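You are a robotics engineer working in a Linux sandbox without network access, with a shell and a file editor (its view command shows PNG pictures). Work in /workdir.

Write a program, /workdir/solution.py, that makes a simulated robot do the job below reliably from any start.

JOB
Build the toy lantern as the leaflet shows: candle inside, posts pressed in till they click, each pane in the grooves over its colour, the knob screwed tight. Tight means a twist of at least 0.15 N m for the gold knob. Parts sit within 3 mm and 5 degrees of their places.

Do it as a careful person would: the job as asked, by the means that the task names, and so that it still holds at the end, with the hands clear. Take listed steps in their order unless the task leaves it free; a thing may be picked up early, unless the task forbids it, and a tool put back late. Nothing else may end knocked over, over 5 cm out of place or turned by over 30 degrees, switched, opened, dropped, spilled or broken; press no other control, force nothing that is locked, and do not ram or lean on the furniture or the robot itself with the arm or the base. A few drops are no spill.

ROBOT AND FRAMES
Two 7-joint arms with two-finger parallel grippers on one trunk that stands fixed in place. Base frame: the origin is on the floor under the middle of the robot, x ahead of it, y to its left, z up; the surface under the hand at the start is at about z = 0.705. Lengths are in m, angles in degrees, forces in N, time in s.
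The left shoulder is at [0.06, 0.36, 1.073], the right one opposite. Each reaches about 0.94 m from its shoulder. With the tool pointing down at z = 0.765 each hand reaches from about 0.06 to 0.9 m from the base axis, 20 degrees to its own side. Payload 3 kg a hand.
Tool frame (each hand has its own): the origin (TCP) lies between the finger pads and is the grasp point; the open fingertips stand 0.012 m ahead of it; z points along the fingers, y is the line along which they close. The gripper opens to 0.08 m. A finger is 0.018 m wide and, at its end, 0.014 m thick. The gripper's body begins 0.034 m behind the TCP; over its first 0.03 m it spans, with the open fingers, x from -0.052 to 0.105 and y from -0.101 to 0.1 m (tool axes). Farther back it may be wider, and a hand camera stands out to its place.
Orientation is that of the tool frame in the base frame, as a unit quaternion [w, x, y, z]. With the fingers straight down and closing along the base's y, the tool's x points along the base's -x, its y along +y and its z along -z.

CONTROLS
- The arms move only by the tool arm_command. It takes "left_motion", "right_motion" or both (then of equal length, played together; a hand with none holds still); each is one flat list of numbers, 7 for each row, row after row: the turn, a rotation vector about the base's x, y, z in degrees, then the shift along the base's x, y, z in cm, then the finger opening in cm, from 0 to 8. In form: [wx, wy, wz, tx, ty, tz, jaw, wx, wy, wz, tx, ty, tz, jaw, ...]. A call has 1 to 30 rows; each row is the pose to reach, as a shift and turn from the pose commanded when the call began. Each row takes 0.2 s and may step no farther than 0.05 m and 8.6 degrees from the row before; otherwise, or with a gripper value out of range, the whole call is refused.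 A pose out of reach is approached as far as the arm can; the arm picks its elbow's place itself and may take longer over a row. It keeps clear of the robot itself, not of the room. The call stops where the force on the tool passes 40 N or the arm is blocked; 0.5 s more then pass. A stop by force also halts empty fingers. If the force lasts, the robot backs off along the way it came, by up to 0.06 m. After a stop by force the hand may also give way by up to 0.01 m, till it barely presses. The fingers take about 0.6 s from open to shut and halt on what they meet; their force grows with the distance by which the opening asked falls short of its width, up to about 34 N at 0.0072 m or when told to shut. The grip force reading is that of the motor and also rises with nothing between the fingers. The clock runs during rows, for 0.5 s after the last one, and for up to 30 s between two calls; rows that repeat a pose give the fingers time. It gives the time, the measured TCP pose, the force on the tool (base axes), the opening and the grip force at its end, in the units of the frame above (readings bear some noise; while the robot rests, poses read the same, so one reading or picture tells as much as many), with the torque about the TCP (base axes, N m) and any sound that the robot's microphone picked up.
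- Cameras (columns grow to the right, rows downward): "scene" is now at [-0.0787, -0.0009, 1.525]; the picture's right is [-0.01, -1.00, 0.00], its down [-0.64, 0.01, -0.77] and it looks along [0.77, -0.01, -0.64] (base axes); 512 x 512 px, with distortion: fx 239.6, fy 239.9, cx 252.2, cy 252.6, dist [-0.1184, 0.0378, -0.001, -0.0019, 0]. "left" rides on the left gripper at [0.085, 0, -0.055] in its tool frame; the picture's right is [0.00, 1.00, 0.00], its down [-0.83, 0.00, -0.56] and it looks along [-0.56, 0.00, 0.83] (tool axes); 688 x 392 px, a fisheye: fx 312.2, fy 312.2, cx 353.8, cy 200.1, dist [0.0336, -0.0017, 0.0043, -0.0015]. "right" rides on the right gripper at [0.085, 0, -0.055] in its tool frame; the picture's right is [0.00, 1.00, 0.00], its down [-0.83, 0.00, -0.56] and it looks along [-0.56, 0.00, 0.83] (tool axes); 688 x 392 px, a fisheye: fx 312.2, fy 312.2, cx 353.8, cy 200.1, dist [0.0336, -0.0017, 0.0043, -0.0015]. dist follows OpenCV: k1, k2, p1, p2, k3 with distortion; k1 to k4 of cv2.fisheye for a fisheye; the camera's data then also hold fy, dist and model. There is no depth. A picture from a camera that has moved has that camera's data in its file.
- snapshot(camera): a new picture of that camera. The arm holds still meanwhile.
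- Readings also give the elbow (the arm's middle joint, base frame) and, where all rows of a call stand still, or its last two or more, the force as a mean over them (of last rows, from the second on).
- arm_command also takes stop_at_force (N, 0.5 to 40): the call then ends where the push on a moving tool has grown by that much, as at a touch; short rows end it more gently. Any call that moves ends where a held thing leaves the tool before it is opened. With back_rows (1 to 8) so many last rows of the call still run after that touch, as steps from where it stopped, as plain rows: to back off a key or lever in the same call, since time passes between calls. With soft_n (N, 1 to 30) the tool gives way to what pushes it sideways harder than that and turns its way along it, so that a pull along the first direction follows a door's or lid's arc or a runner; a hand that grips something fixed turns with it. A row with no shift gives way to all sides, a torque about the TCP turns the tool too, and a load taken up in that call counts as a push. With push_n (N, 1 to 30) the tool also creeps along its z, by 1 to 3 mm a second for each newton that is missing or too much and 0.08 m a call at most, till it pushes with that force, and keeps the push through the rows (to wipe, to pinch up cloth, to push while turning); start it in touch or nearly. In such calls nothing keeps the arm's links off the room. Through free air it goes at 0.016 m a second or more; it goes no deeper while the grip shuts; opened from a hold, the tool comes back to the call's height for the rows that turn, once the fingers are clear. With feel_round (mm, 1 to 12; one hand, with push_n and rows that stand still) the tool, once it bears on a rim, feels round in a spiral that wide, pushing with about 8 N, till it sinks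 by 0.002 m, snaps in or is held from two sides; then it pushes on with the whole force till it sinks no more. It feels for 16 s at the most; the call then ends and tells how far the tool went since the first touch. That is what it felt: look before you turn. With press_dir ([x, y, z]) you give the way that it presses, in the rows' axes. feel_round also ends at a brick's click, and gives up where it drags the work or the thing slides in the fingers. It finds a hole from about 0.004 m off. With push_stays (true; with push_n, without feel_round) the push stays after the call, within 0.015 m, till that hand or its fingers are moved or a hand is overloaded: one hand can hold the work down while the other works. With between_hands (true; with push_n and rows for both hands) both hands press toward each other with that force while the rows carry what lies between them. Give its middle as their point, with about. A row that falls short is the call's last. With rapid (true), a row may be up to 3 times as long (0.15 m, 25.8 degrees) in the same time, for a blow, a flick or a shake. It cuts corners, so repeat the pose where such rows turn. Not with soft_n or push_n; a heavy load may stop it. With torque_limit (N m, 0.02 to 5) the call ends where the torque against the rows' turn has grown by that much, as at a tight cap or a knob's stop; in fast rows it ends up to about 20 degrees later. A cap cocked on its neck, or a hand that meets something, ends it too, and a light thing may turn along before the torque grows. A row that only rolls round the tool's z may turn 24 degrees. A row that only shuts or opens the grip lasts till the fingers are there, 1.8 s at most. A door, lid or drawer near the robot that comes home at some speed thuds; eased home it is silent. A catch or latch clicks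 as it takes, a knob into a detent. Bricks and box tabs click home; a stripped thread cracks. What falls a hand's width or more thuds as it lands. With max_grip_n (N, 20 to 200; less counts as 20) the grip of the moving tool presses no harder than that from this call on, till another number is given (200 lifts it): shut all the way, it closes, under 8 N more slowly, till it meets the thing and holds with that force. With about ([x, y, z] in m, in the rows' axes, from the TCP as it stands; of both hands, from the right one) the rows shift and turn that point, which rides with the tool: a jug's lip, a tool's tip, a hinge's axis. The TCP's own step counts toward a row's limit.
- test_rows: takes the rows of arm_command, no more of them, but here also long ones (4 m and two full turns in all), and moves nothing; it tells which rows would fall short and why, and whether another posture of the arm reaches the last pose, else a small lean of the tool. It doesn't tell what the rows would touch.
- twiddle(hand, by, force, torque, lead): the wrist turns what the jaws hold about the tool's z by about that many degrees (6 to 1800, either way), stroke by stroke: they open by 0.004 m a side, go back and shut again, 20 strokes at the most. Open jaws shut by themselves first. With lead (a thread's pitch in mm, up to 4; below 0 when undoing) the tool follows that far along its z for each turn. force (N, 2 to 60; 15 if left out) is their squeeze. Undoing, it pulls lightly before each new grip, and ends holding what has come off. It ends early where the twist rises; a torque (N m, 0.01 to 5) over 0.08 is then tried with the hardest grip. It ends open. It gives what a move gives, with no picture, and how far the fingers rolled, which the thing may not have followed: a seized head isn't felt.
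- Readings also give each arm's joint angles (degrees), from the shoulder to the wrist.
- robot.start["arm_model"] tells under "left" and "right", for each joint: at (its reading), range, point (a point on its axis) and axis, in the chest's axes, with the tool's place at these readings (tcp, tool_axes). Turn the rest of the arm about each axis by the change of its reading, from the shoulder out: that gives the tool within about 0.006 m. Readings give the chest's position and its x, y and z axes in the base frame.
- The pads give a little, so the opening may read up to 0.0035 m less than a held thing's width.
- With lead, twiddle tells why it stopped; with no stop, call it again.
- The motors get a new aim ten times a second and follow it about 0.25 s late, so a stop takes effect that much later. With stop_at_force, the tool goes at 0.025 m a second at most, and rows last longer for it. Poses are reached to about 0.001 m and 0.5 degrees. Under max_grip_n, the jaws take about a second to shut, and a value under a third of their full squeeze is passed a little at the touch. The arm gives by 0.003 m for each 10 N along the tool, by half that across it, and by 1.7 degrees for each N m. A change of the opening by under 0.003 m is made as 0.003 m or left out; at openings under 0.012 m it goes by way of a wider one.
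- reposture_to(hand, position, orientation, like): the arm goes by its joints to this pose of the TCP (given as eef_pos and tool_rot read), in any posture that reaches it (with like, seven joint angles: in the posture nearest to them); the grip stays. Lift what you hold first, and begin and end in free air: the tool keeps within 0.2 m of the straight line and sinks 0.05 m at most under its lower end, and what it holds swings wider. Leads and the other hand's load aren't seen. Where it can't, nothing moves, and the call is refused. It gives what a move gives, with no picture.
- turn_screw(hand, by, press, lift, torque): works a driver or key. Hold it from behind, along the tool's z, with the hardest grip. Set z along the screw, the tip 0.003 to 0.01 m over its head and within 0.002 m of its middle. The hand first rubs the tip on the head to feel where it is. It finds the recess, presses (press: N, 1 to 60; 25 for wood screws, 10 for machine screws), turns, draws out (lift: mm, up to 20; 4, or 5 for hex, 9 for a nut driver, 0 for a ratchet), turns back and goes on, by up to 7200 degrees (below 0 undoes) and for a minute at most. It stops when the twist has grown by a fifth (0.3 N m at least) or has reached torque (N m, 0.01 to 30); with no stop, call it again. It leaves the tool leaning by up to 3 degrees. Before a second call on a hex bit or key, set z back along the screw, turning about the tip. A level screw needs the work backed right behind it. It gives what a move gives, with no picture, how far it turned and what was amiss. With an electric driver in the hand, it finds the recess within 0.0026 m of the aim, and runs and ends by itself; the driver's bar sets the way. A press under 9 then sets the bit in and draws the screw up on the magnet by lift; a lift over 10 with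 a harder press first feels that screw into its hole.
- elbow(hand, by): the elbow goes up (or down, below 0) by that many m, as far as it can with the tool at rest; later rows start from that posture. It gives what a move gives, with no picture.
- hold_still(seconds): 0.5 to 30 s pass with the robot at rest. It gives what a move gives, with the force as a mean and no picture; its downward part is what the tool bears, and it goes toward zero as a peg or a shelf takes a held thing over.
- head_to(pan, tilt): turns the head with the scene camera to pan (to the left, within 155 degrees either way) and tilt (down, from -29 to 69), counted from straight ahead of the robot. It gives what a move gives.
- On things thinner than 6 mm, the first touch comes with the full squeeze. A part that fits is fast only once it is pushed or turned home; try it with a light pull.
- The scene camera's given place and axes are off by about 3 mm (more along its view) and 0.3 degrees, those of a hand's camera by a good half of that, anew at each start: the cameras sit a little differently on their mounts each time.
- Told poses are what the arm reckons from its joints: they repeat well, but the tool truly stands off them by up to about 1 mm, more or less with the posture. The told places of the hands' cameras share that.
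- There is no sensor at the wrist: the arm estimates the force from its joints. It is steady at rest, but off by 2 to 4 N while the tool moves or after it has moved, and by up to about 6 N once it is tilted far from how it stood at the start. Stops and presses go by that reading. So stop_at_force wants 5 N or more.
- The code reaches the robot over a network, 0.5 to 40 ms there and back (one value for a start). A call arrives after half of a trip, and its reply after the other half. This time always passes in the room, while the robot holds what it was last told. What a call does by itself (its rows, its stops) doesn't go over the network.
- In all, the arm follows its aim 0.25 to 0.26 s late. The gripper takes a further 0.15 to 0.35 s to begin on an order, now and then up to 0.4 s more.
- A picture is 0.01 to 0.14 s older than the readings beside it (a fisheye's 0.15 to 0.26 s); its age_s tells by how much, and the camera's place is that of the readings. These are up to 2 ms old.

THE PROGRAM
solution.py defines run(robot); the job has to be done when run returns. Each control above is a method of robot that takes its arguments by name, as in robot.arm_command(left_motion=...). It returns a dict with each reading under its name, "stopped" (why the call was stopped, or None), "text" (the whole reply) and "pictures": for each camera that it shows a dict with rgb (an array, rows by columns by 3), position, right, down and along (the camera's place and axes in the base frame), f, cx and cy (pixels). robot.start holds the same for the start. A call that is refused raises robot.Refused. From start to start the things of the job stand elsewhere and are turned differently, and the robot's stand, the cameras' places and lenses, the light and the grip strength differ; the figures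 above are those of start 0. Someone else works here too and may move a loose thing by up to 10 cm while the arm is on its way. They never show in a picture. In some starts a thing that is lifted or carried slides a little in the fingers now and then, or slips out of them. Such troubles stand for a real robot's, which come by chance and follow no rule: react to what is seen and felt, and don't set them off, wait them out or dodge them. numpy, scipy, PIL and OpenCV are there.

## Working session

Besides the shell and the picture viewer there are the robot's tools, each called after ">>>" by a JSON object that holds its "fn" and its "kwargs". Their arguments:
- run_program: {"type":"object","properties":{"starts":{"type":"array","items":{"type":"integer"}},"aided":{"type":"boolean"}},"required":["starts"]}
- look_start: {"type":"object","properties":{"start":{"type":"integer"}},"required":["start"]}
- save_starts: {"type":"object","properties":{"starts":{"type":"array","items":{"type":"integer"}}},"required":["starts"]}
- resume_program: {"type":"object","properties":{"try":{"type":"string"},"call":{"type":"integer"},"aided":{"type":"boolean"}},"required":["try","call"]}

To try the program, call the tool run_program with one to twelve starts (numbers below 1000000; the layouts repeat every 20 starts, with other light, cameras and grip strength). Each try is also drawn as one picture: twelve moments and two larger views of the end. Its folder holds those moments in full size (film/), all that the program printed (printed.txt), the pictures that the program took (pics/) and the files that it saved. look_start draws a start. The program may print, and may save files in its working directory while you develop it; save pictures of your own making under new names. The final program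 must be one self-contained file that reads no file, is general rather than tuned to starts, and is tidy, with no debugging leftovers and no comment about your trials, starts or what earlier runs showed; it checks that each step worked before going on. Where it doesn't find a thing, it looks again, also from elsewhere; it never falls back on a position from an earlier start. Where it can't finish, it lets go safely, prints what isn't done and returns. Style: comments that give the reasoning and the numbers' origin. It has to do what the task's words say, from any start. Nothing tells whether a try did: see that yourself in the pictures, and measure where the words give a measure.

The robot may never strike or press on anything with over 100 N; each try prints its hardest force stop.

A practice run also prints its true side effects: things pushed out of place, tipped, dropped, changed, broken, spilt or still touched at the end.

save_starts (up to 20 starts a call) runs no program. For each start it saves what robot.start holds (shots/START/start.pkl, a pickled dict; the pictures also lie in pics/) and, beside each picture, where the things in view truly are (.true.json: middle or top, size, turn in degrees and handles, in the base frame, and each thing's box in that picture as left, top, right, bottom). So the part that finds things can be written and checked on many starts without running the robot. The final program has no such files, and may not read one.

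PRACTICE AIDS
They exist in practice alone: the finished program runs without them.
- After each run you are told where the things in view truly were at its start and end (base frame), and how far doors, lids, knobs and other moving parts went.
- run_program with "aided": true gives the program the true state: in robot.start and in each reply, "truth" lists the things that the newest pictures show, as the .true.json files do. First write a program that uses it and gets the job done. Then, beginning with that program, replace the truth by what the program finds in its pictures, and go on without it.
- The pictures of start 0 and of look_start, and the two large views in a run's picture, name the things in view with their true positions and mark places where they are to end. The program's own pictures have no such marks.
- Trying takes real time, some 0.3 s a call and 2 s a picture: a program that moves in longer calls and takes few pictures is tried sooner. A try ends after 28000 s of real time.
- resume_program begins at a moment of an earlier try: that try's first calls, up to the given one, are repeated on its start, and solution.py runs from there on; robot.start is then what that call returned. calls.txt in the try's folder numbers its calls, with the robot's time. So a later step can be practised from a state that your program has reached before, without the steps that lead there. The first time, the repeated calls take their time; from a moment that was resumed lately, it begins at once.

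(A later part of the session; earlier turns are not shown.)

View /tmp/c.png

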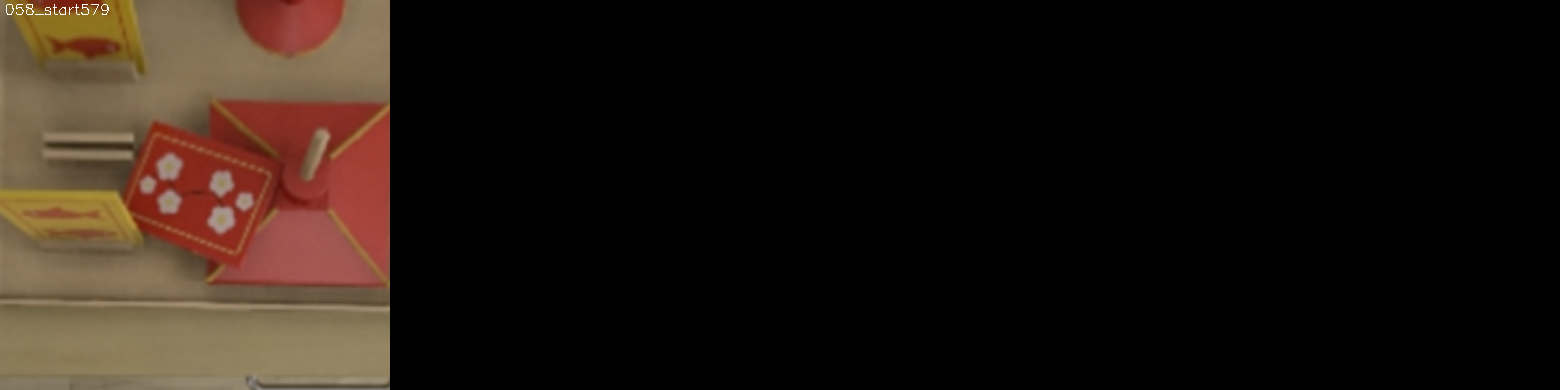

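```bash
cd /workdir; wc -l src/*.py; ls runs | tail -5
```

```text
   411 src/a_geom.py
    91 src/b_parts.py
   323 src/c_hand.py
   413 src/d_scene.py
   669 src/e_job.py
  1907 total
058_start575
058_start576
058_start577
058_start578
058_start579
```

```bash
cd /workdir; cat src/e_job.py
```

```text
# ---------------------------------------------------------------- the job

SURVEY = ((0.46, 0.12), (0.66, 0.12), (0.66, 0.42), (0.46, 0.42))  # mirrored for the right hand
SURVEY_Z = 1.02  # over the leaflet, the tallest thing within reach
PITCH, TURNS = 1.25 * MM, 6  # the knob's thread: 7.5 mm from where it takes to the seat
TIGHT = 0.15  # N m, as the job asks
SCREW_GRASP = 16 * MM  # high on the knob: fingertips that slide down past its lower edge can catch there
SETTLE = 3  # rows at rest before a picture, which is up to 0.26 s older than the readings
HAND_OVER = 400  # the trouble of passing a part from hand to hand: as much as a lean of 35 degrees
LOW_ELBOW = 1.10  # at about shoulder height the elbow has swung far out, and goes on to sink to the table
SLIDE = 31 * MM  # room kept under a carried part, which may slide down the pads this far before it drops


class Job:
    def __init__(self, robot):
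        self.hands = [Hand(robot, "left"), Hand(robot, "right")]
        self.scene = Scene()
        self.turned = 0  # how far the knob has run down its thread, in degrees
        # A push keeps the light lantern from turning along with the knob (each newton is good for
        # 0.02 N m) but takes from the pads' hold on it, so each try at tightening has another.
        self.pushes = itertools.cycle((12, 9.5, 14))

    # ------------------------------------------------------------ getting about

    def cruise(self, hand, tool):
        """The TCP's height at which the hand, turned like this, and its part clear everything."""
        depth = 18 * MM - (hand_points(0.08, 0.08) @ tool[2, :3]).min()
        if hand.holds:
            points = carry(hand.grip, hand.holds.kind.points)
            depth = max(depth, SLIDE + 5 * MM - (points @ tool[2, :3]).min())
        return self.scene.top() + depth

    def fly(self, hand, target, rest=0):
        """Up, across and down, if the arm can. Tells whether it got there."""
        z = max(self.cruise(hand, hand.now), self.cruise(hand, target))
        corners = [at_height(each, z) for each in (hand.now, target) if each[2, 3] < z - MM]
        return hand.reaches(*corners, target) and hand.go(*corners, target, rest=rest)

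    def park(self, hand, aside=0.42, height=SURVEY_Z):
        """Take the hand to its own side. An arm that is stuck, or whose elbow has sagged, goes by its joints."""
        spot = tool_at([0.46, aside * hand.side, height], 0, 15)
        if not self.fly(hand, spot) or hand.elbow[2] < LOW_ELBOW:
            hand.go(at_height(hand.now, height))
            hand.reposture(spot)
        return alike(hand.now, spot, 0.02)

    def travel(self, hand, target, rest=SETTLE):
        """Fly to the target with the other hand out of the way."""
        other = self.hands[hand is self.hands[0]]
        aside = max(0.42, target[1, 3] * other.side + 0.32)
        clear = other.holds or (other.now[1, 3] * other.side > aside - 0.04 and other.now[2, 3] > SURVEY_Z - 0.03)
        if not clear and not self.park(other, aside):
            raise FellShort(other)
        if hand.elbow[2] > LOW_ELBOW and self.fly(hand, target, rest):
            return
        if not (self.park(hand) and self.fly(hand, target, rest)):  # the way may be open from there
            hand.avoid(target)
            raise FellShort(hand)

    # ------------------------------------------------------------ looking

    def pictures(self, hand, tools):
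        """A view from each of these poses that the hand can reach."""
        views = []
        for tool in tools:
            with contextlib.suppress(FellShort):
                self.travel(hand, tool)
                views.append(hand.look())
        return views

    def survey(self, attempt=0):
        """Pictures of the whole table by every empty hand, as (hand, view), each attempt from other places."""
        ahead, aside = ((0, 0), (-0.04, -0.16), (0.06, -0.08))[attempt % 3]
        views = []
        for hand in sorted(self.hands[::-1], key=lambda each: not each.holds):
            if hand.holds:
                self.park(hand)
            else:
                hand.jaw = 0.08
                tools = [tool_at([x + ahead, (y + aside) * hand.side, SURVEY_Z], 0, 15) for x, y in SURVEY]
                views += [(hand, view) for view in self.pictures(hand, tools)]
        return views

    def find_lantern(self):
        """Survey the table, from other places if need be, till the lantern is found."""
        for attempt in range(3):
            views = self.survey(attempt)
            if self.scene.find_lantern([view for _, view in views]):
                return views
        raise GiveUp("the lantern's base is not to be seen")

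    def look_again(self, attempt=0):
        """Find the lantern and the loose parts anew."""
        scene, views = self.scene, [view for _, view in self.survey(attempt)]
        scene.find_lantern(views)
        if attempt % 4 == 0:  # a close look can err too
            scene.disproved.clear()
        scene.find_parts(views)
        for part in [part for part in scene.loose if not on_floor(part.kind, part.place)]:
            if not self.study(part):
                scene.loose.remove(part)
                scene.disproved.append(part)

    def study(self, part):
        """Look closely at a fallen part, from three sides: one picture doesn't tell how high it lies.

        Tells whether it is there."""
        spot = (part.place @ part.kind.middle)[:2, 3]
        hand = min(self.hands, key=lambda each: (bool(each.holds), -each.side * spot[1]))
        height = self.cruise(hand, tool_at(UP, 0)) + 15 * MM
        views = self.pictures(hand, [hand.eased(tool_at([*spot, height], yaw * hand.side)) for yaw in (-80, -20, 40)])
        place, share = refine(part.kind, part.place, views, self.scene.near(part.place, but=part))
        if len(views) > 1 and share > 0.45:
            part.place = place
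        return share > 0.45

    def begin(self):
        """Find the base, measure on it how each camera sits, then find the parts."""
        views = self.find_lantern()
        for hand in self.hands[::-1]:
            for _ in range(3):
                close = self.pictures(hand, [tool_at(self.scene.base[:3, 3] + 0.14 * UP, yaw * hand.side)
                                             for yaw in (0, 45, -45)])
                base, share = calibrate(hand, close, self.scene.base) if len(close) > 1 else (None, 0)
                if share > 0.7:
                    self.scene.base = base
                    break
                hand.mount = np.zeros(6)
                views = self.find_lantern()
            else:
                raise GiveUp("the cameras could not be checked on the base")
        for hand, view in views:
            view.set_mount(hand.mount)
        views = [view for _, view in views]
        for attempt in (1, 2, None):
            if self.scene.find_parts(views) or attempt is None:
                break
            views += [view for _, view in self.survey(attempt)]
        self.scene.find_leaflet(views)
        self.scene.remember(views)

    def see_lantern(self, view, shape, shift, others=()):
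        """Update the lantern's pose from a picture. Tells whether it is there."""
        scene = self.scene
        guess = pose([*scene.base[:2, 3], BASE_Z], turn(z=yaw_of(scene.base)))
        base, share = fit(shape, guess, [view], (shift, shift, 1, 0.1, 0.1, shift / 2),
                          (12, 6, 3, 2) if shift > 2 else (4, 2), others)
        if share > 0.45:  # it stands on the table: a fit that rises further has followed a roof that is off its pins
            scene.base = at_height(base, min(base[2, 3], BASE_Z + 1.5 * MM))
        return share > 0.45

    def see_grip(self, hand, view):
        """Check how the part lies in the fingers, held upright: its weight may have drawn it down the pads."""
        part, others = hand.holds.part, self.scene.near(hand.now)
        frame = pose(view.tool[:3, 3], turn(z=hand.yaw(view.tool)))  # y along the closing line, z up
        shape = moved(part.kind.shape, inverse(frame) @ view.tool @ hand.grip)
        if part.kind is POST:  # its top, close under the gripper's body, is needed to tell how it has swung
            del view.hand[0]
        if part.kind in PANES:  # seen edge on, it shows only how it leans sideways
            found, _ = fit(shape, frame, [view], (0.3, 0.2, 0.4, 0.3, 0.2, 0.5), (4, 2), others)
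        else:
            spread = np.array([1.2, 0.4, 1, 0.3, 0.5, part.kind.period > 0])
            found, share = fit(shape, frame, [view], spread, (6, 3, 2), others)
            swings = part.kind is POST or not part.upright()  # one is long, the other was carried askew
            spread += [3 * swings, 0, 5, 0, 5 * swings, 0]
            slid, slid_share = fit(shape, frame, [view], spread, (24, 12, 6, 3, 2), others)
            if slid_share > share + 0.04:
                found = slid
        hand.grip = inverse(view.tool) @ found @ inverse(frame) @ view.tool @ hand.grip

    # ------------------------------------------------------------ picking

    def fetch(self, kind, place):
        """Take a part of this kind out of its rack or off the table, and return the hand that holds it."""
        misses = 0
        for attempt in range(12):
            parts = [part for part in self.scene.loose if part.kind is kind]
            hand, grasp = self.choose_grasp(parts, place)
            planned = grasp and grasp.tool()
            with contextlib.suppress(FellShort):  # the next choice avoids that pose
                movable = [part for part in parts if not (part.upright() and kind in (POST, *PANES))]  # not in a rack
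                if movable and (not grasp or misses >= 2):
                    print(f"There is no room to grip the {kind.name}: it is drawn clear.")
                    misses = 0
                    self.drag_clear(movable[attempt % len(movable)], place)
                elif grasp and self.sight(hand, grasp):
                    if not alike(planned, grasp.tool(), 12 * MM, 10) or \
                            trouble(hand, grasp.tool(), grasp, self.scene.relief(grasp.part)) >= TOO_MUCH:
                        continue  # it stands otherwise than it seemed to from afar
                    if not self.grip(hand, grasp):
                        misses += 1
                    elif holder := self.lift(hand, place):
                        return holder
                print(f"Looking for the {kind.name} again.")
                self.look_again(attempt)
        raise GiveUp(f"no {kind.name} could be found and picked up")

    def lift(self, hand, place):
        """Raise the part just gripped. Returns the hand that then holds it upright, or None if it was set down."""
        grasp = hand.holds
        self.scene.loose.remove(grasp.part)
        hand.rise(24 * MM)
        if not grasp.handed_on:
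            return hand
        if not grasp.only_moved and (taker := self.hand_on(hand, place)):
            return taker
        grasp.part.place = self.spare_place(hand)
        self.put_back(hand)
        return None

    def drag_clear(self, part, place):
        """Press on a part that the fingers can't get round, and draw it to where they can."""
        scene = self.scene
        relief = scene.relief(part)
        choices = [(trouble(hand, press.tool(), press, relief) + hand.intruding(press.tool()) + 4 * abs(press.along) / MM,
                    hand, press) for hand in self.hands for press in part.presses()]
        cost, hand, press = min(choices, key=lambda each: each[0])
        if cost >= TOO_MUCH or not self.sight(hand, press):
            return
        scene.loose.remove(part)
        spot, cloud = press.spot(), part.cloud()
        # A post that meets something with one end swings round under the fingers, and goes on.
        middle = cloud[np.linalg.norm(cloud - spot, axis=1) < 28 * MM]
        for points in (cloud, middle) if part.kind is POST else (cloud,):
            ways = relief.open_ways(points, carry(press.tool(), hand_points(press.width, press.opening)))
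            ends = [part.drawn_by(way, relief) for way in ways if scene.on_table(spot + way, spot)]
            if grasp := self.choose_grasp(ends, place)[1]:
                break
        if ends:
            # Where no pull is enough, it goes toward the robot: there is most room on that side.
            end, start = grasp.part if grasp else min(ends, key=lambda each: each.place[0, 3]), hand.now[2, 3]
            hand.sink(shifted(press.tool(), -5 * MM * UP))
            hand.drag(((end.place - part.place) @ part.kind.middle)[:3, 3] * [1, 1, 0])
            hand.go(at_height(hand.now, start), step=8 * MM)

    def choose_seat(self, hand, grasp, grip, place, relief):
        """Of the part's turns that look alike in its place, the one easiest for the hand, after its trouble."""
        kind = grasp.kind
        liked = hand.middle + 110 if kind is KNOB else None  # with room for a first stroke
        seats = [place @ pose(rotation=turn(z=yaw)) for yaw in range(0, 360, kind.period or 15)]
        tools = [shifted(self.scene.base @ each @ inverse(grip), kind.short * UP) for each in seats]
        return min(((trouble(hand, tool, grasp, relief, liked), each) for tool, each in zip(tools, seats)),
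                   key=lambda each: each[0])

    def choose_grasp(self, parts, place):
        """The empty hand and its grasp on one of the parts that are easiest, both where that is and where it goes.

        Both are None if there is no room for the fingers round any of the parts."""
        at_lantern, seat_trouble = self.scene.relief(), {}
        busy = [(box(None, *each), hand.now) for hand in self.hands if hand.holds for each in hand_boxes(hand.width, hand.width)]
        choices = [(TOO_MUCH, None, None)]
        for part in parts:
            relief = self.scene.relief(part, busy)
            for hand, grasp in itertools.product([hand for hand in self.hands if not hand.holds], part.grasps()):
                tool, key = grasp.tool(), (hand, part.upright(), grasp.lean, grasp.height)
                if key not in seat_trouble:
                    seat_trouble[key] = HAND_OVER if grasp.handed_on else \
                        self.choose_seat(hand, grasp, inverse(tool) @ part.place, place, at_lantern)[0]
                choices.append((trouble(hand, tool, grasp, relief) + hand.intruding(tool) + seat_trouble[key]
                                + HAND_OVER * (grasp.shallow + 2 * grasp.only_moved), hand, grasp))
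        return min(choices, key=lambda each: each[0])[1:]

    def sight(self, hand, grasp):
        """Look at the part from aside, then from just over it till two looks agree. False if it is gone.

        A fallen part has been studied already: the hand only goes over it."""
        part, kind, tool = grasp.part, grasp.kind, grasp.tool()
        hand.jaw, standing = grasp.opening, on_floor(kind, part.place)
        if standing and kind is not POST:  # a post shows its turn best face on
< truncated lines 272-380 >
...(hand)
        self.scene.loose.append(part)

    def let_go(self, hand):
        """Open in two steps, so as not to flick the part, and draw the fingers off it."""
        grasp, hand.holds = hand.holds, None
        hand.set_jaw(min(hand.width + 5 * MM, 0.08))
        hand.set_jaw(grasp.opening)
        hand.rise(max(grasp.kind.top - grasp.kind.grasp, 0) + 22 * MM, rest=SETTLE)

    # ------------------------------------------------------------ putting in

    def aim(self, hand, place):
        """Bring the part over its seat, measuring the lantern and the grip on the way.

        Returns the tool's pose with the part seated, or None if it can't get there as it is held."""
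        kind, scene = hand.holds.kind, self.scene
        broad = kind is ROOF  # it hides what lies under it, so it is held aside at first
        for _ in range(5):
            cost, chosen = self.choose_seat(hand, hand.holds, hand.grip, place, scene.relief())
            if cost == np.inf:
                break

            def seated():
                return scene.base @ chosen @ inverse(hand.grip)

            high = backed(seated(), self.cruise(hand, seated()))
            aside = high[:3, 1] * np.sign(-high[:3, 1] @ hand.outward(high))
            views = self.pictures(hand, [hand.eased(shifted(high, 0.16 * broad * aside))])
            if not views:
                hand.avoid(high)
                continue
            self.see_grip(hand, views[0])
            if not self.see_lantern(views[0], scene.lantern, 6, hand.load()):
                self.find_lantern()
                continue
            hover = shifted(seated(), (kind.entry + SLIDE) * UP)
            above = at_height(hover, max(hover[2, 3], hand.now[2, 3]))
            if not (hand.reaches(above, seated()) and hand.go(above, hover, rest=SETTLE)):
                hand.avoid(hover)
                continue
            view = hand.look()
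            self.see_grip(hand, view)
            if broad or self.see_lantern(view, scene.lantern, 2, hand.load()):
                return seated()
        return None

    def enter(self, hand, seated):
        """Start the part into its hole or grooves or onto the rod, feeling for it if it is blocked."""
        kind, rim = hand.holds.kind, seated[2, 3] + hand.holds.kind.entry
        hand.clicked, self.turned = False, 0
        over = at_height(seated, rim + 2.5 * MM)
        # The joints settle up to 0.5 mm off, so the aim is mended just over the rim.
        free = hand.sink(over, 8, rest=2) and (apart(hand.now, over) < 0.4 * MM or hand.sink(over, rest=2))
        if free:
            hand.sink(at_height(seated, rim - min(kind.entry + 3 * MM, 14 * MM)))
        touch = hand.now[2, 3]
        if touch > rim + 6 * MM:  # it has slid in the fingers, and feeling round would only twist it there
            return False
        # The knob's thread stops it 3.5 mm down the rod, too little to tell without feeling round.
        entered = max(rim - {KNOB: 2, POST: 6}.get(kind, 3) * MM, touch - 2.8 * MM)
        if (touch > entered or kind is KNOB) and not hand.clicked:
            hand.play([hand.now] * 3, push_n=8, feel_round=3)
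        return hand.clicked or hand.now[2, 3] <= entered

    def press_home(self, hand, seated):
        """Take a part that has entered the rest of the way down. Tells whether it may be let go."""
        kind = hand.holds.kind
        if kind is KNOB:
            self.start_thread(hand, seated)
            return True
        end = seated[2, 3] + (kind.short or -3 * MM)
        if hand.now[2, 3] > end + 5 * MM and not hand.clicked:
            hand.sink(at_height(hand.now, end), 8)
        if kind is POST:
            for force in (12, 20, 30):
                if not hand.clicked:
                    hand.play([hand.now] * 8, push_n=force)
            return hand.clicked
        if hand.now[2, 3] > end + 5 * MM:
            hand.play([hand.now] * 10, push_n=10)
        return kind not in PANES or hand.now[2, 3] < end + kind.entry / 2  # else it may have missed a groove

    def holds_fast(self, hand, seated):
        """Draw the part back by 6 mm. If the lantern comes along with a post, or the roof with the knob,
        the part is in after all and is set down again."""
        kind, scene = hand.holds.kind, self.scene
        if kind is KNOB:
            self.start_thread(hand, seated)
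        start = hand.now
        hand.unload()
        hand.go(shifted(start, 6 * MM * UP), step=4 * MM, rest=SETTLE)
        if kind not in (POST, KNOB):
            return False
        shape = scene.lantern if kind is POST else moved(ROOF.shape, seat(0, 0, 100))
        found, share = fit(shape, shifted(scene.base, 3 * MM * UP), [hand.look()], (2, 2, 4, 1, 1, 15), others=hand.load())
        if (found @ inverse(scene.base) @ start)[2, 3] - start[2, 3] < 3 * MM and share > 0.4:
            return False
        hand.sink(shifted(start, -2 * MM * UP))
        return True

    def put_in(self, hand, place):
        """Some tries at getting the part home. If it won't go, it is put back to be taken anew.

        A post's foot finds its socket only from within its bevel, 1.5 mm. Farther off it sticks and the post
        swings between the pads, so the later tries aim a little farther from the camera, and nearer.
        A pane has one try: it is seen edge on, so that a swing can't be measured and mended."""
        for aside in {POST: (0, 1.5, -1.5), RED_PANE: (0,), YELLOW_PANE: (0,)}.get(hand.holds.kind, (0, 0)):
            seated = self.aim(hand, place)
            if seated is None:
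                hand.avoid(hand.holds.tool(), 0.01)
                break
            seated = shifted(seated, aside * MM * np.cross(seated[:3, 1], UP))
            if (self.enter(hand, seated) and self.press_home(hand, seated)) or self.holds_fast(hand, seated):
                return True
        self.put_back(hand)
        return False

    def take_again(self, kind, place):
        """Grip, with the tool upright, a part that stands at this place in the lantern but isn't home."""
        scene = self.scene
        part, relief = Part(kind, scene.base @ place), scene.relief()
        hand, grasp = min(((hand, grasp) for hand in self.hands for grasp in part.grasps() if grasp.lean == 0),
                          key=lambda each: trouble(each[0], each[1].tool(), each[1], relief))
        hand.jaw = grasp.opening
        self.travel(hand, at_height(grasp.tool(), part.heights().max() + 32 * MM))
        self.see_lantern(hand.look(), scene.lantern + moved(kind.shape, place), 3)
        part.place = scene.base @ place
        if not self.grip(hand, grasp):
            raise Slipped(hand)
        return hand

    # ------------------------------------------------------------ the knob

    def start_thread(self, hand, seated):
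        """Centre the knob on the rod and give it a first 40 degrees."""
        hand.go(at_height(seated, hand.now[2, 3]), push_n=6)
        self.turned -= hand.roll(-40, 8, push_n=6)

    def screw(self, hand):
        """Run the knob down its thread in strokes of the wrist, and tighten it. Tells whether it is tight."""
        seated = np.array([*hand.now[:2, 3], BASE_Z + STEPS[-1][1][2, 3] + SCREW_GRASP])
        hand.twists.clear()  # their zero drifts with the arm's posture
        while (free := TURNS * 360 - 25 - self.turned) > 5:
            if hand.stroke() < 35:
                self.regrip(hand, seated)
            self.turned += max(-hand.roll(-min(hand.stroke(), free), push_n=6), 5)
        while len(hand.twists) < 30:  # too few to tell that zero
            self.regrip(hand, seated)
        tight = self.tighten(hand, seated, np.median(hand.twists), next(self.pushes))
        hand.play([pose(hand.now[:3, 3], turn(z=3) @ hand.now[:3, :3])] * 6, push_n=6)  # take the strain off
        hand.unload()
        return tight

    def regrip(self, hand, seated):
        """Open, turn the wrist back as far as it goes and take the knob again."""
        middle = seated + max(TURNS - self.turned / 360, 0) * PITCH * UP
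        hand.unload()
        knob, hand.holds = hand.holds, None
        hand.set_jaw(knob.opening)
        hand.go(tool_at(middle + 3 * MM * UP, hand.yaw(hand.now)))
        hand.roll(hand.middle + SWING - hand.yaw(hand.now))
        hand.go(tool_at(middle, hand.middle + SWING))
        hand.holds = knob
        hand.set_jaw(0)

    def tighten(self, hand, seated, zero, push):
        """Turn on in steps of 15 degrees till the knob resists, then of 2. Tells whether it held against TIGHT.

        Each move shifts the twist's reading by chance, by some 0.085 N m, so the mean of eight or more
        must pass TIGHT by twice its own scatter. After 30 small steps the pads or the lantern are only
        slipping, which would walk the knob out of the fingers."""
        twists = []
        while self.turned < (TURNS + 2.5) * 360 and len(twists) < 30:
            if hand.now[2, 3] < seated[2] - 2 * MM or (hand.stroke() < 80 and not twists):  # the pads have slid down
                if twists:
                    break
                self.regrip(hand, seated)
            step = 2 if twists else 15
            hand.play([pose(hand.now[:3, 3], turn(z=-step * share) @ hand.now[:3, :3]) for share in (0.5, 1, 1)], push_n=push)
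            self.turned += step
            twists.append(hand.twists[-1] - zero)
            if np.mean(twists) < 0.6 * TIGHT:  # it still runs freely
                twists = []
            if self.turned > TURNS * 360 + 35 and \
                    any(np.mean(twists[-n:]) > TIGHT + 2 * 0.085 / n ** 0.5 for n in range(8, len(twists) + 1)):
                return True
        return False

    # ------------------------------------------------------------ checking

    def inspect(self, hand, kind, place):
        """How high the part stands over its seat, or None if it isn't there, seen from up to three sides."""
        scene = self.scene
        seat_now = scene.base @ place
        x, y = (seat_now - scene.base)[:2, 3]
        # A pane has been seen edge on so far: it is looked at from across the lantern.
        yaws = np.degrees(np.arctan2(y, x)) + np.array([-40, 40]) if kind in PANES else hand.middle + np.array([0, 90])
        height = max(seat_now[2, 3] + kind.top + 42 * MM, self.cruise(hand, tool_at(UP, 0)))
        liked = (hand.yaw(hand.now) + hand.middle) / 2
        tools = sorted((tool_at([*seat_now[:2, 3], height], yaw) for yaw in yaws), key=lambda each: abs(hand.yaw(each) - liked))
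        for tool in [None] * bool(kind not in PANES and apart(hand.now, seat_now) < 30 * MM) + tools:
            for view in [hand.look()] if tool is None else self.pictures(hand, [tool]):
                self.see_lantern(view, scene.lantern + moved(kind.shape, place), 3)
                want, fits = scene.base @ place, []
                for gap in np.arange(0, kind.entry + MM, 7 * MM):
                    if not fits or fits[0][1] < 0.8:
                        fits.append(fit(kind.shape, shifted(want, gap * UP), [view], (0.5, 0.5, 3, 0.3, 0.3, 0.3),
                                        others=scene.near(want)))
                found, share = max(fits, key=lambda each: each[1] + 0.1 * (each is fits[0]))
                if share > 0.5 and apart(found, want) < 3 * MM:
                    return found[2, 3] - want[2, 3]
        return 0.0 if kind is POST and hand.clicked else None  # the click tells enough

    def trace(self, hand, kind, place):
        """How high the part that the hand let go or lost stands over its seat, or None if it is elsewhere."""
        scene = self.scene
        near = apart(hand.now, scene.base @ place) < 30 * MM  # else it can't have dropped into its place
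        gap = self.inspect(hand, kind, place) if near else None
        if gap is None:
            print(f"The {kind.name} is not seen in its place: looking for it.")
            self.look_again()
            if near and scene.lacks(kind):  # it may be the lantern that has shifted
                gap = self.inspect(hand, kind, place)
        return gap

    def work_on(self, hand, place, gap, spiral):
        """Press or screw on a part that was taken again so high over its seat. Tells whether that ended well."""
        if hand.holds.kind is KNOB:
            self.turned = min(self.turned, (TURNS + 1.5 - gap / PITCH) * 360)  # the gap is known to 1.5 turns
            return self.screw(hand)
        hand.clicked = False
        hand.play([hand.now] * 3, push_n=10, feel_round=spiral)
        self.press_home(hand, self.scene.base @ place @ inverse(hand.grip))
        hand.unload()
        return True

    def build_in(self, kind, place):
        """Fetch a part of this kind, put it into its place and work on it, till it is seen to sit there."""
        gap, spirals = None, [3, 6, 9]
        for _ in range(9):
            try:
                if gap is None:
                    hand = self.fetch(kind, place)
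                    if not self.put_in(hand, place):
                        continue
                    # A leaning hand can't screw: it lets go, and the knob is taken again.
                    done = kind is not KNOB or (tilt_of(hand.now) > 178 and self.screw(hand))
                else:
                    hand = self.take_again(kind, shifted(place, max(gap, 0) * UP))
                    done = self.work_on(hand, place, gap, spirals.pop(0))
                self.let_go(hand)
            except Slipped as slip:
                print(f"The {kind.name} slipped out of the fingers.")
                hand, done = slip.args[0], kind not in (POST, KNOB)
                hand.clicked = False
                hand.set_jaw(min(kind.width + 18 * MM, 0.08))
            gap = self.trace(hand, kind, place)
            if gap is not None and done and gap < 2.5 * MM:
                self.scene.add(kind, place)
                return
            if gap is not None and (not spirals or (kind is KNOB and done)):
                break
        if gap is None:
            raise GiveUp(f"the {kind.name} doesn't stay in the fingers or won't go into its place")
        raise GiveUp(f"the {kind.name} is in its place, but " + ("won't go home" if done else "doesn't prove tight"))

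    def build(self):
        self.begin()
        while self.scene.todo:
            self.build_in(*self.scene.next_step())

    def clear_away(self):
        """Put down what is still held, and take both hands away."""
        for hand in self.hands:
            with contextlib.suppress(FellShort, Slipped):
                if hand.holds:
                    self.put_back(hand)
            self.park(hand)


def run(robot):
    job = Job(robot)
    try:
        job.build()
        print("The lantern is built and its knob is tight.")
    except (GiveUp, robot.Refused) as reason:
        missing = ", ".join(kind.name for kind, _ in job.scene.todo)
        print(f"Not finished: {reason}. Not built in: {missing}.")
    job.clear_away()
```

```bash
cd /workdir; sed -n 268,384p src/e_job.py
```

```text
        A fallen part has been studied already: the hand only goes over it."""
        part, kind, tool = grasp.part, grasp.kind, grasp.tool()
        hand.jaw, standing = grasp.opening, on_floor(kind, part.place)
        if standing and kind is not POST:  # a post shows its turn best face on
            tool = pose(tool[:3, 3], turn(z=np.copysign(35, hand.middle - hand.yaw(tool))) @ tool[:3, :3])
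        self.travel(hand, hand.eased(backed(tool, self.cruise(hand, tool) + 15 * MM)))
        if not standing:
            self.hover(hand, grasp)
            return True
        views = []
        for _ in range(4):
            before, others = part.place, self.scene.near(part.place, but=part)
            views = [*views[-1:], hand.look()]
            found, _ = refine(kind, before, views, others)
            standing = on_floor(kind, found)
            _, share = fit(kind.shape, found, views[-1:], slack(kind, 0.7, 1, standing), (3, 2), others)
            if share < (0.5 if standing else 0.7):  # a fit that was free to tilt finds something anywhere
                return False
            part.place = found
            if len(views) > 1 and alike(before, found, 5.5 * MM, 6):
                return True
            self.hover(hand, grasp)
        return False

    def hover(self, hand, grasp):
        """Bring the hand over the part, with the fingertips 15 mm clear of it."""
        over = drawn(grasp.tool(), grasp.part.heights().max() + 27 * MM)
        above = at_height(over, max(hand.now[2, 3], over[2, 3]))
        if not (hand.reaches(above, over, grasp.tool()) and hand.go(above) and hand.sink(over, 12, rest=SETTLE)):
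            hand.avoid(over)
            raise FellShort(hand)

    def grip(self, hand, grasp):
        """Sink onto the part under the hand and shut the fingers. False if they miss it."""
        tool, start = grasp.tool(), hand.now[2, 3]
        hand.go(drawn(tool, start - 5 * MM), rest=1)
        # With little to take hold of, the fingers go on till they touch the table or a rim.
        hand.sink(drawn(tool, tool[2, 3] - 5 * MM * (grasp.by_edges or grasp.shallow)), 8, rest=1)
        if hand.now[2, 3] < tool[2, 3] + 3 * MM:
            hand.set_jaw(0)
        if hand.jaw > 0 or abs(hand.width - grasp.width) > 3 * MM:
            hand.set_jaw(grasp.opening)
            hand.go(drawn(hand.now, start), step=0.01)
            for each, yaw in itertools.product(self.hands, (0, 180)):  # the next try closes along another line
                each.avoid(tool @ pose(rotation=turn(z=yaw)), 0.01)
            return False
        # The pads centre the part between them and turn its flats their way.
        held = inverse(hand.now) @ grasp.part.place
        nominal = inverse(tool) @ grasp.part.place
        swing = turn_of(held[:3, :3] @ nominal[:3, :3].T)[1]
        slide = (held @ inverse(nominal))[:3, 3] * [1, 0, 1]
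        hand.holds, hand.grip = grasp, pose(slide, turn(y=swing)) @ nominal
        return True

    def hand_on(self, giver, place):
        """Hold a toppled part upright before the robot, and take it from above with the other hand.

        Returns that hand, or None if it didn't get the part."""
        kind, toppled = giver.holds.kind, giver.holds.part
        if giver.grip[0, 2] > 0:  # a pane's end that is nearer the camera becomes its foot
            giver.grip, toppled.place = upended(kind, giver.grip), upended(kind, toppled.place)
        level = pose([0.55, 0, 0], giver.grip[:3, :3].T)  # both arms reach there with room at their joints
        level = pose(level[:3, 3], turn(z=-110 * giver.side - giver.yaw(level)) @ level[:3, :3])
        with contextlib.suppress(FellShort):
            self.travel(giver, at_height(level, self.cruise(giver, level)))
            part = Part(kind, giver.now @ giver.grip)
            taker, grasp = self.choose_grasp([part], place)
            if not grasp:
                return None
            taker.jaw = grasp.opening
            over = at_height(grasp.tool(), part.heights().max() + 32 * MM)
            aside = pose(over[:3, 3] + 30 * MM * UP, turn(z=-30 * taker.side * (kind in PANES)) @ over[:3, :3])
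            self.park(taker, height=aside[2, 3])
            views = self.pictures(taker, [aside, over])
            # The giver's pads hold it square, but it may have swung or slid between them.
            closing = np.abs(giver.grip[1, :3])
            part.place, share = fit(kind.shape, part.place, views, (*(3 - 2 * closing), *(0.3 + 2.7 * closing)),
                                    others=placed(fingers(giver.width), giver.now))
            if len(views) == 2 and share > 0.4 and self.grip(taker, grasp):
                opening, giver.holds = giver.holds.opening, None
                giver.set_jaw(opening)
                giver.go(giver.now @ pose(-0.08 * UP), step=0.02)
                part.place = self.spare_place(taker)
                return taker
            taker.rise(0.06)
        return None

    def spare_place(self, hand):
        """A clear place near the lantern where this hand can set its part down, and a hand can take it either way round."""
        scene, part, relief = self.scene, hand.holds.part, self.scene.relief()
        middle = (part.place @ part.kind.middle)[:3, 3]

        def awkwardness(spot):
            place = shifted(part.place, [*(spot - middle)[:2], TRAY_Z + 2 * MM - part.heights().min()])
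            tool = place @ inverse(hand.grip)
            turned = pose(tool[:3, 3], turn(z=180) @ tool[:3, :3])
            other_way = min(trouble(each, turned, hand.holds, relief) for each in self.hands)
            return (not scene.on_table(spot, scene.base[:3, 3]), relief.room(carry(place, part.kind.points)) != 16,
                    trouble(hand, tool, hand.holds, relief) + min(other_way, TOO_MUCH)), place

        spots = [scene.base[:3, 3] + radius * turn(z=yaw)[:, 0] for radius in (0.16, 0.22, 0.28) for yaw in range(0, 360, 15)]
        return min(map(awkwardness, spots), key=lambda each: each[0])[1]

    def put_back(self, hand):
        """Set the part down where it was taken, or at its spare place, so that it can be taken anew."""
        part = hand.holds.part
        print(f"The {part.kind.name} is set down again.")
        self.travel(hand, shifted(part.place @ inverse(hand.grip), (SLIDE + 20 * MM) * UP))
        if part.kind is POST and part.upright():  # its hole in the rack has to be found like a socket
            self.see_grip(hand, hand.look())
            self.enter(hand, part.place @ inverse(hand.grip))
        hand.sink(shifted(part.place @ inverse(hand.grip), -2 * MM * UP), 8)
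        self.let_go(hand)
        self.scene.loose.append(part)

    def let_go(self, hand):
        """Open in two steps, so as not to flick the part, and draw the fingers off it."""
```

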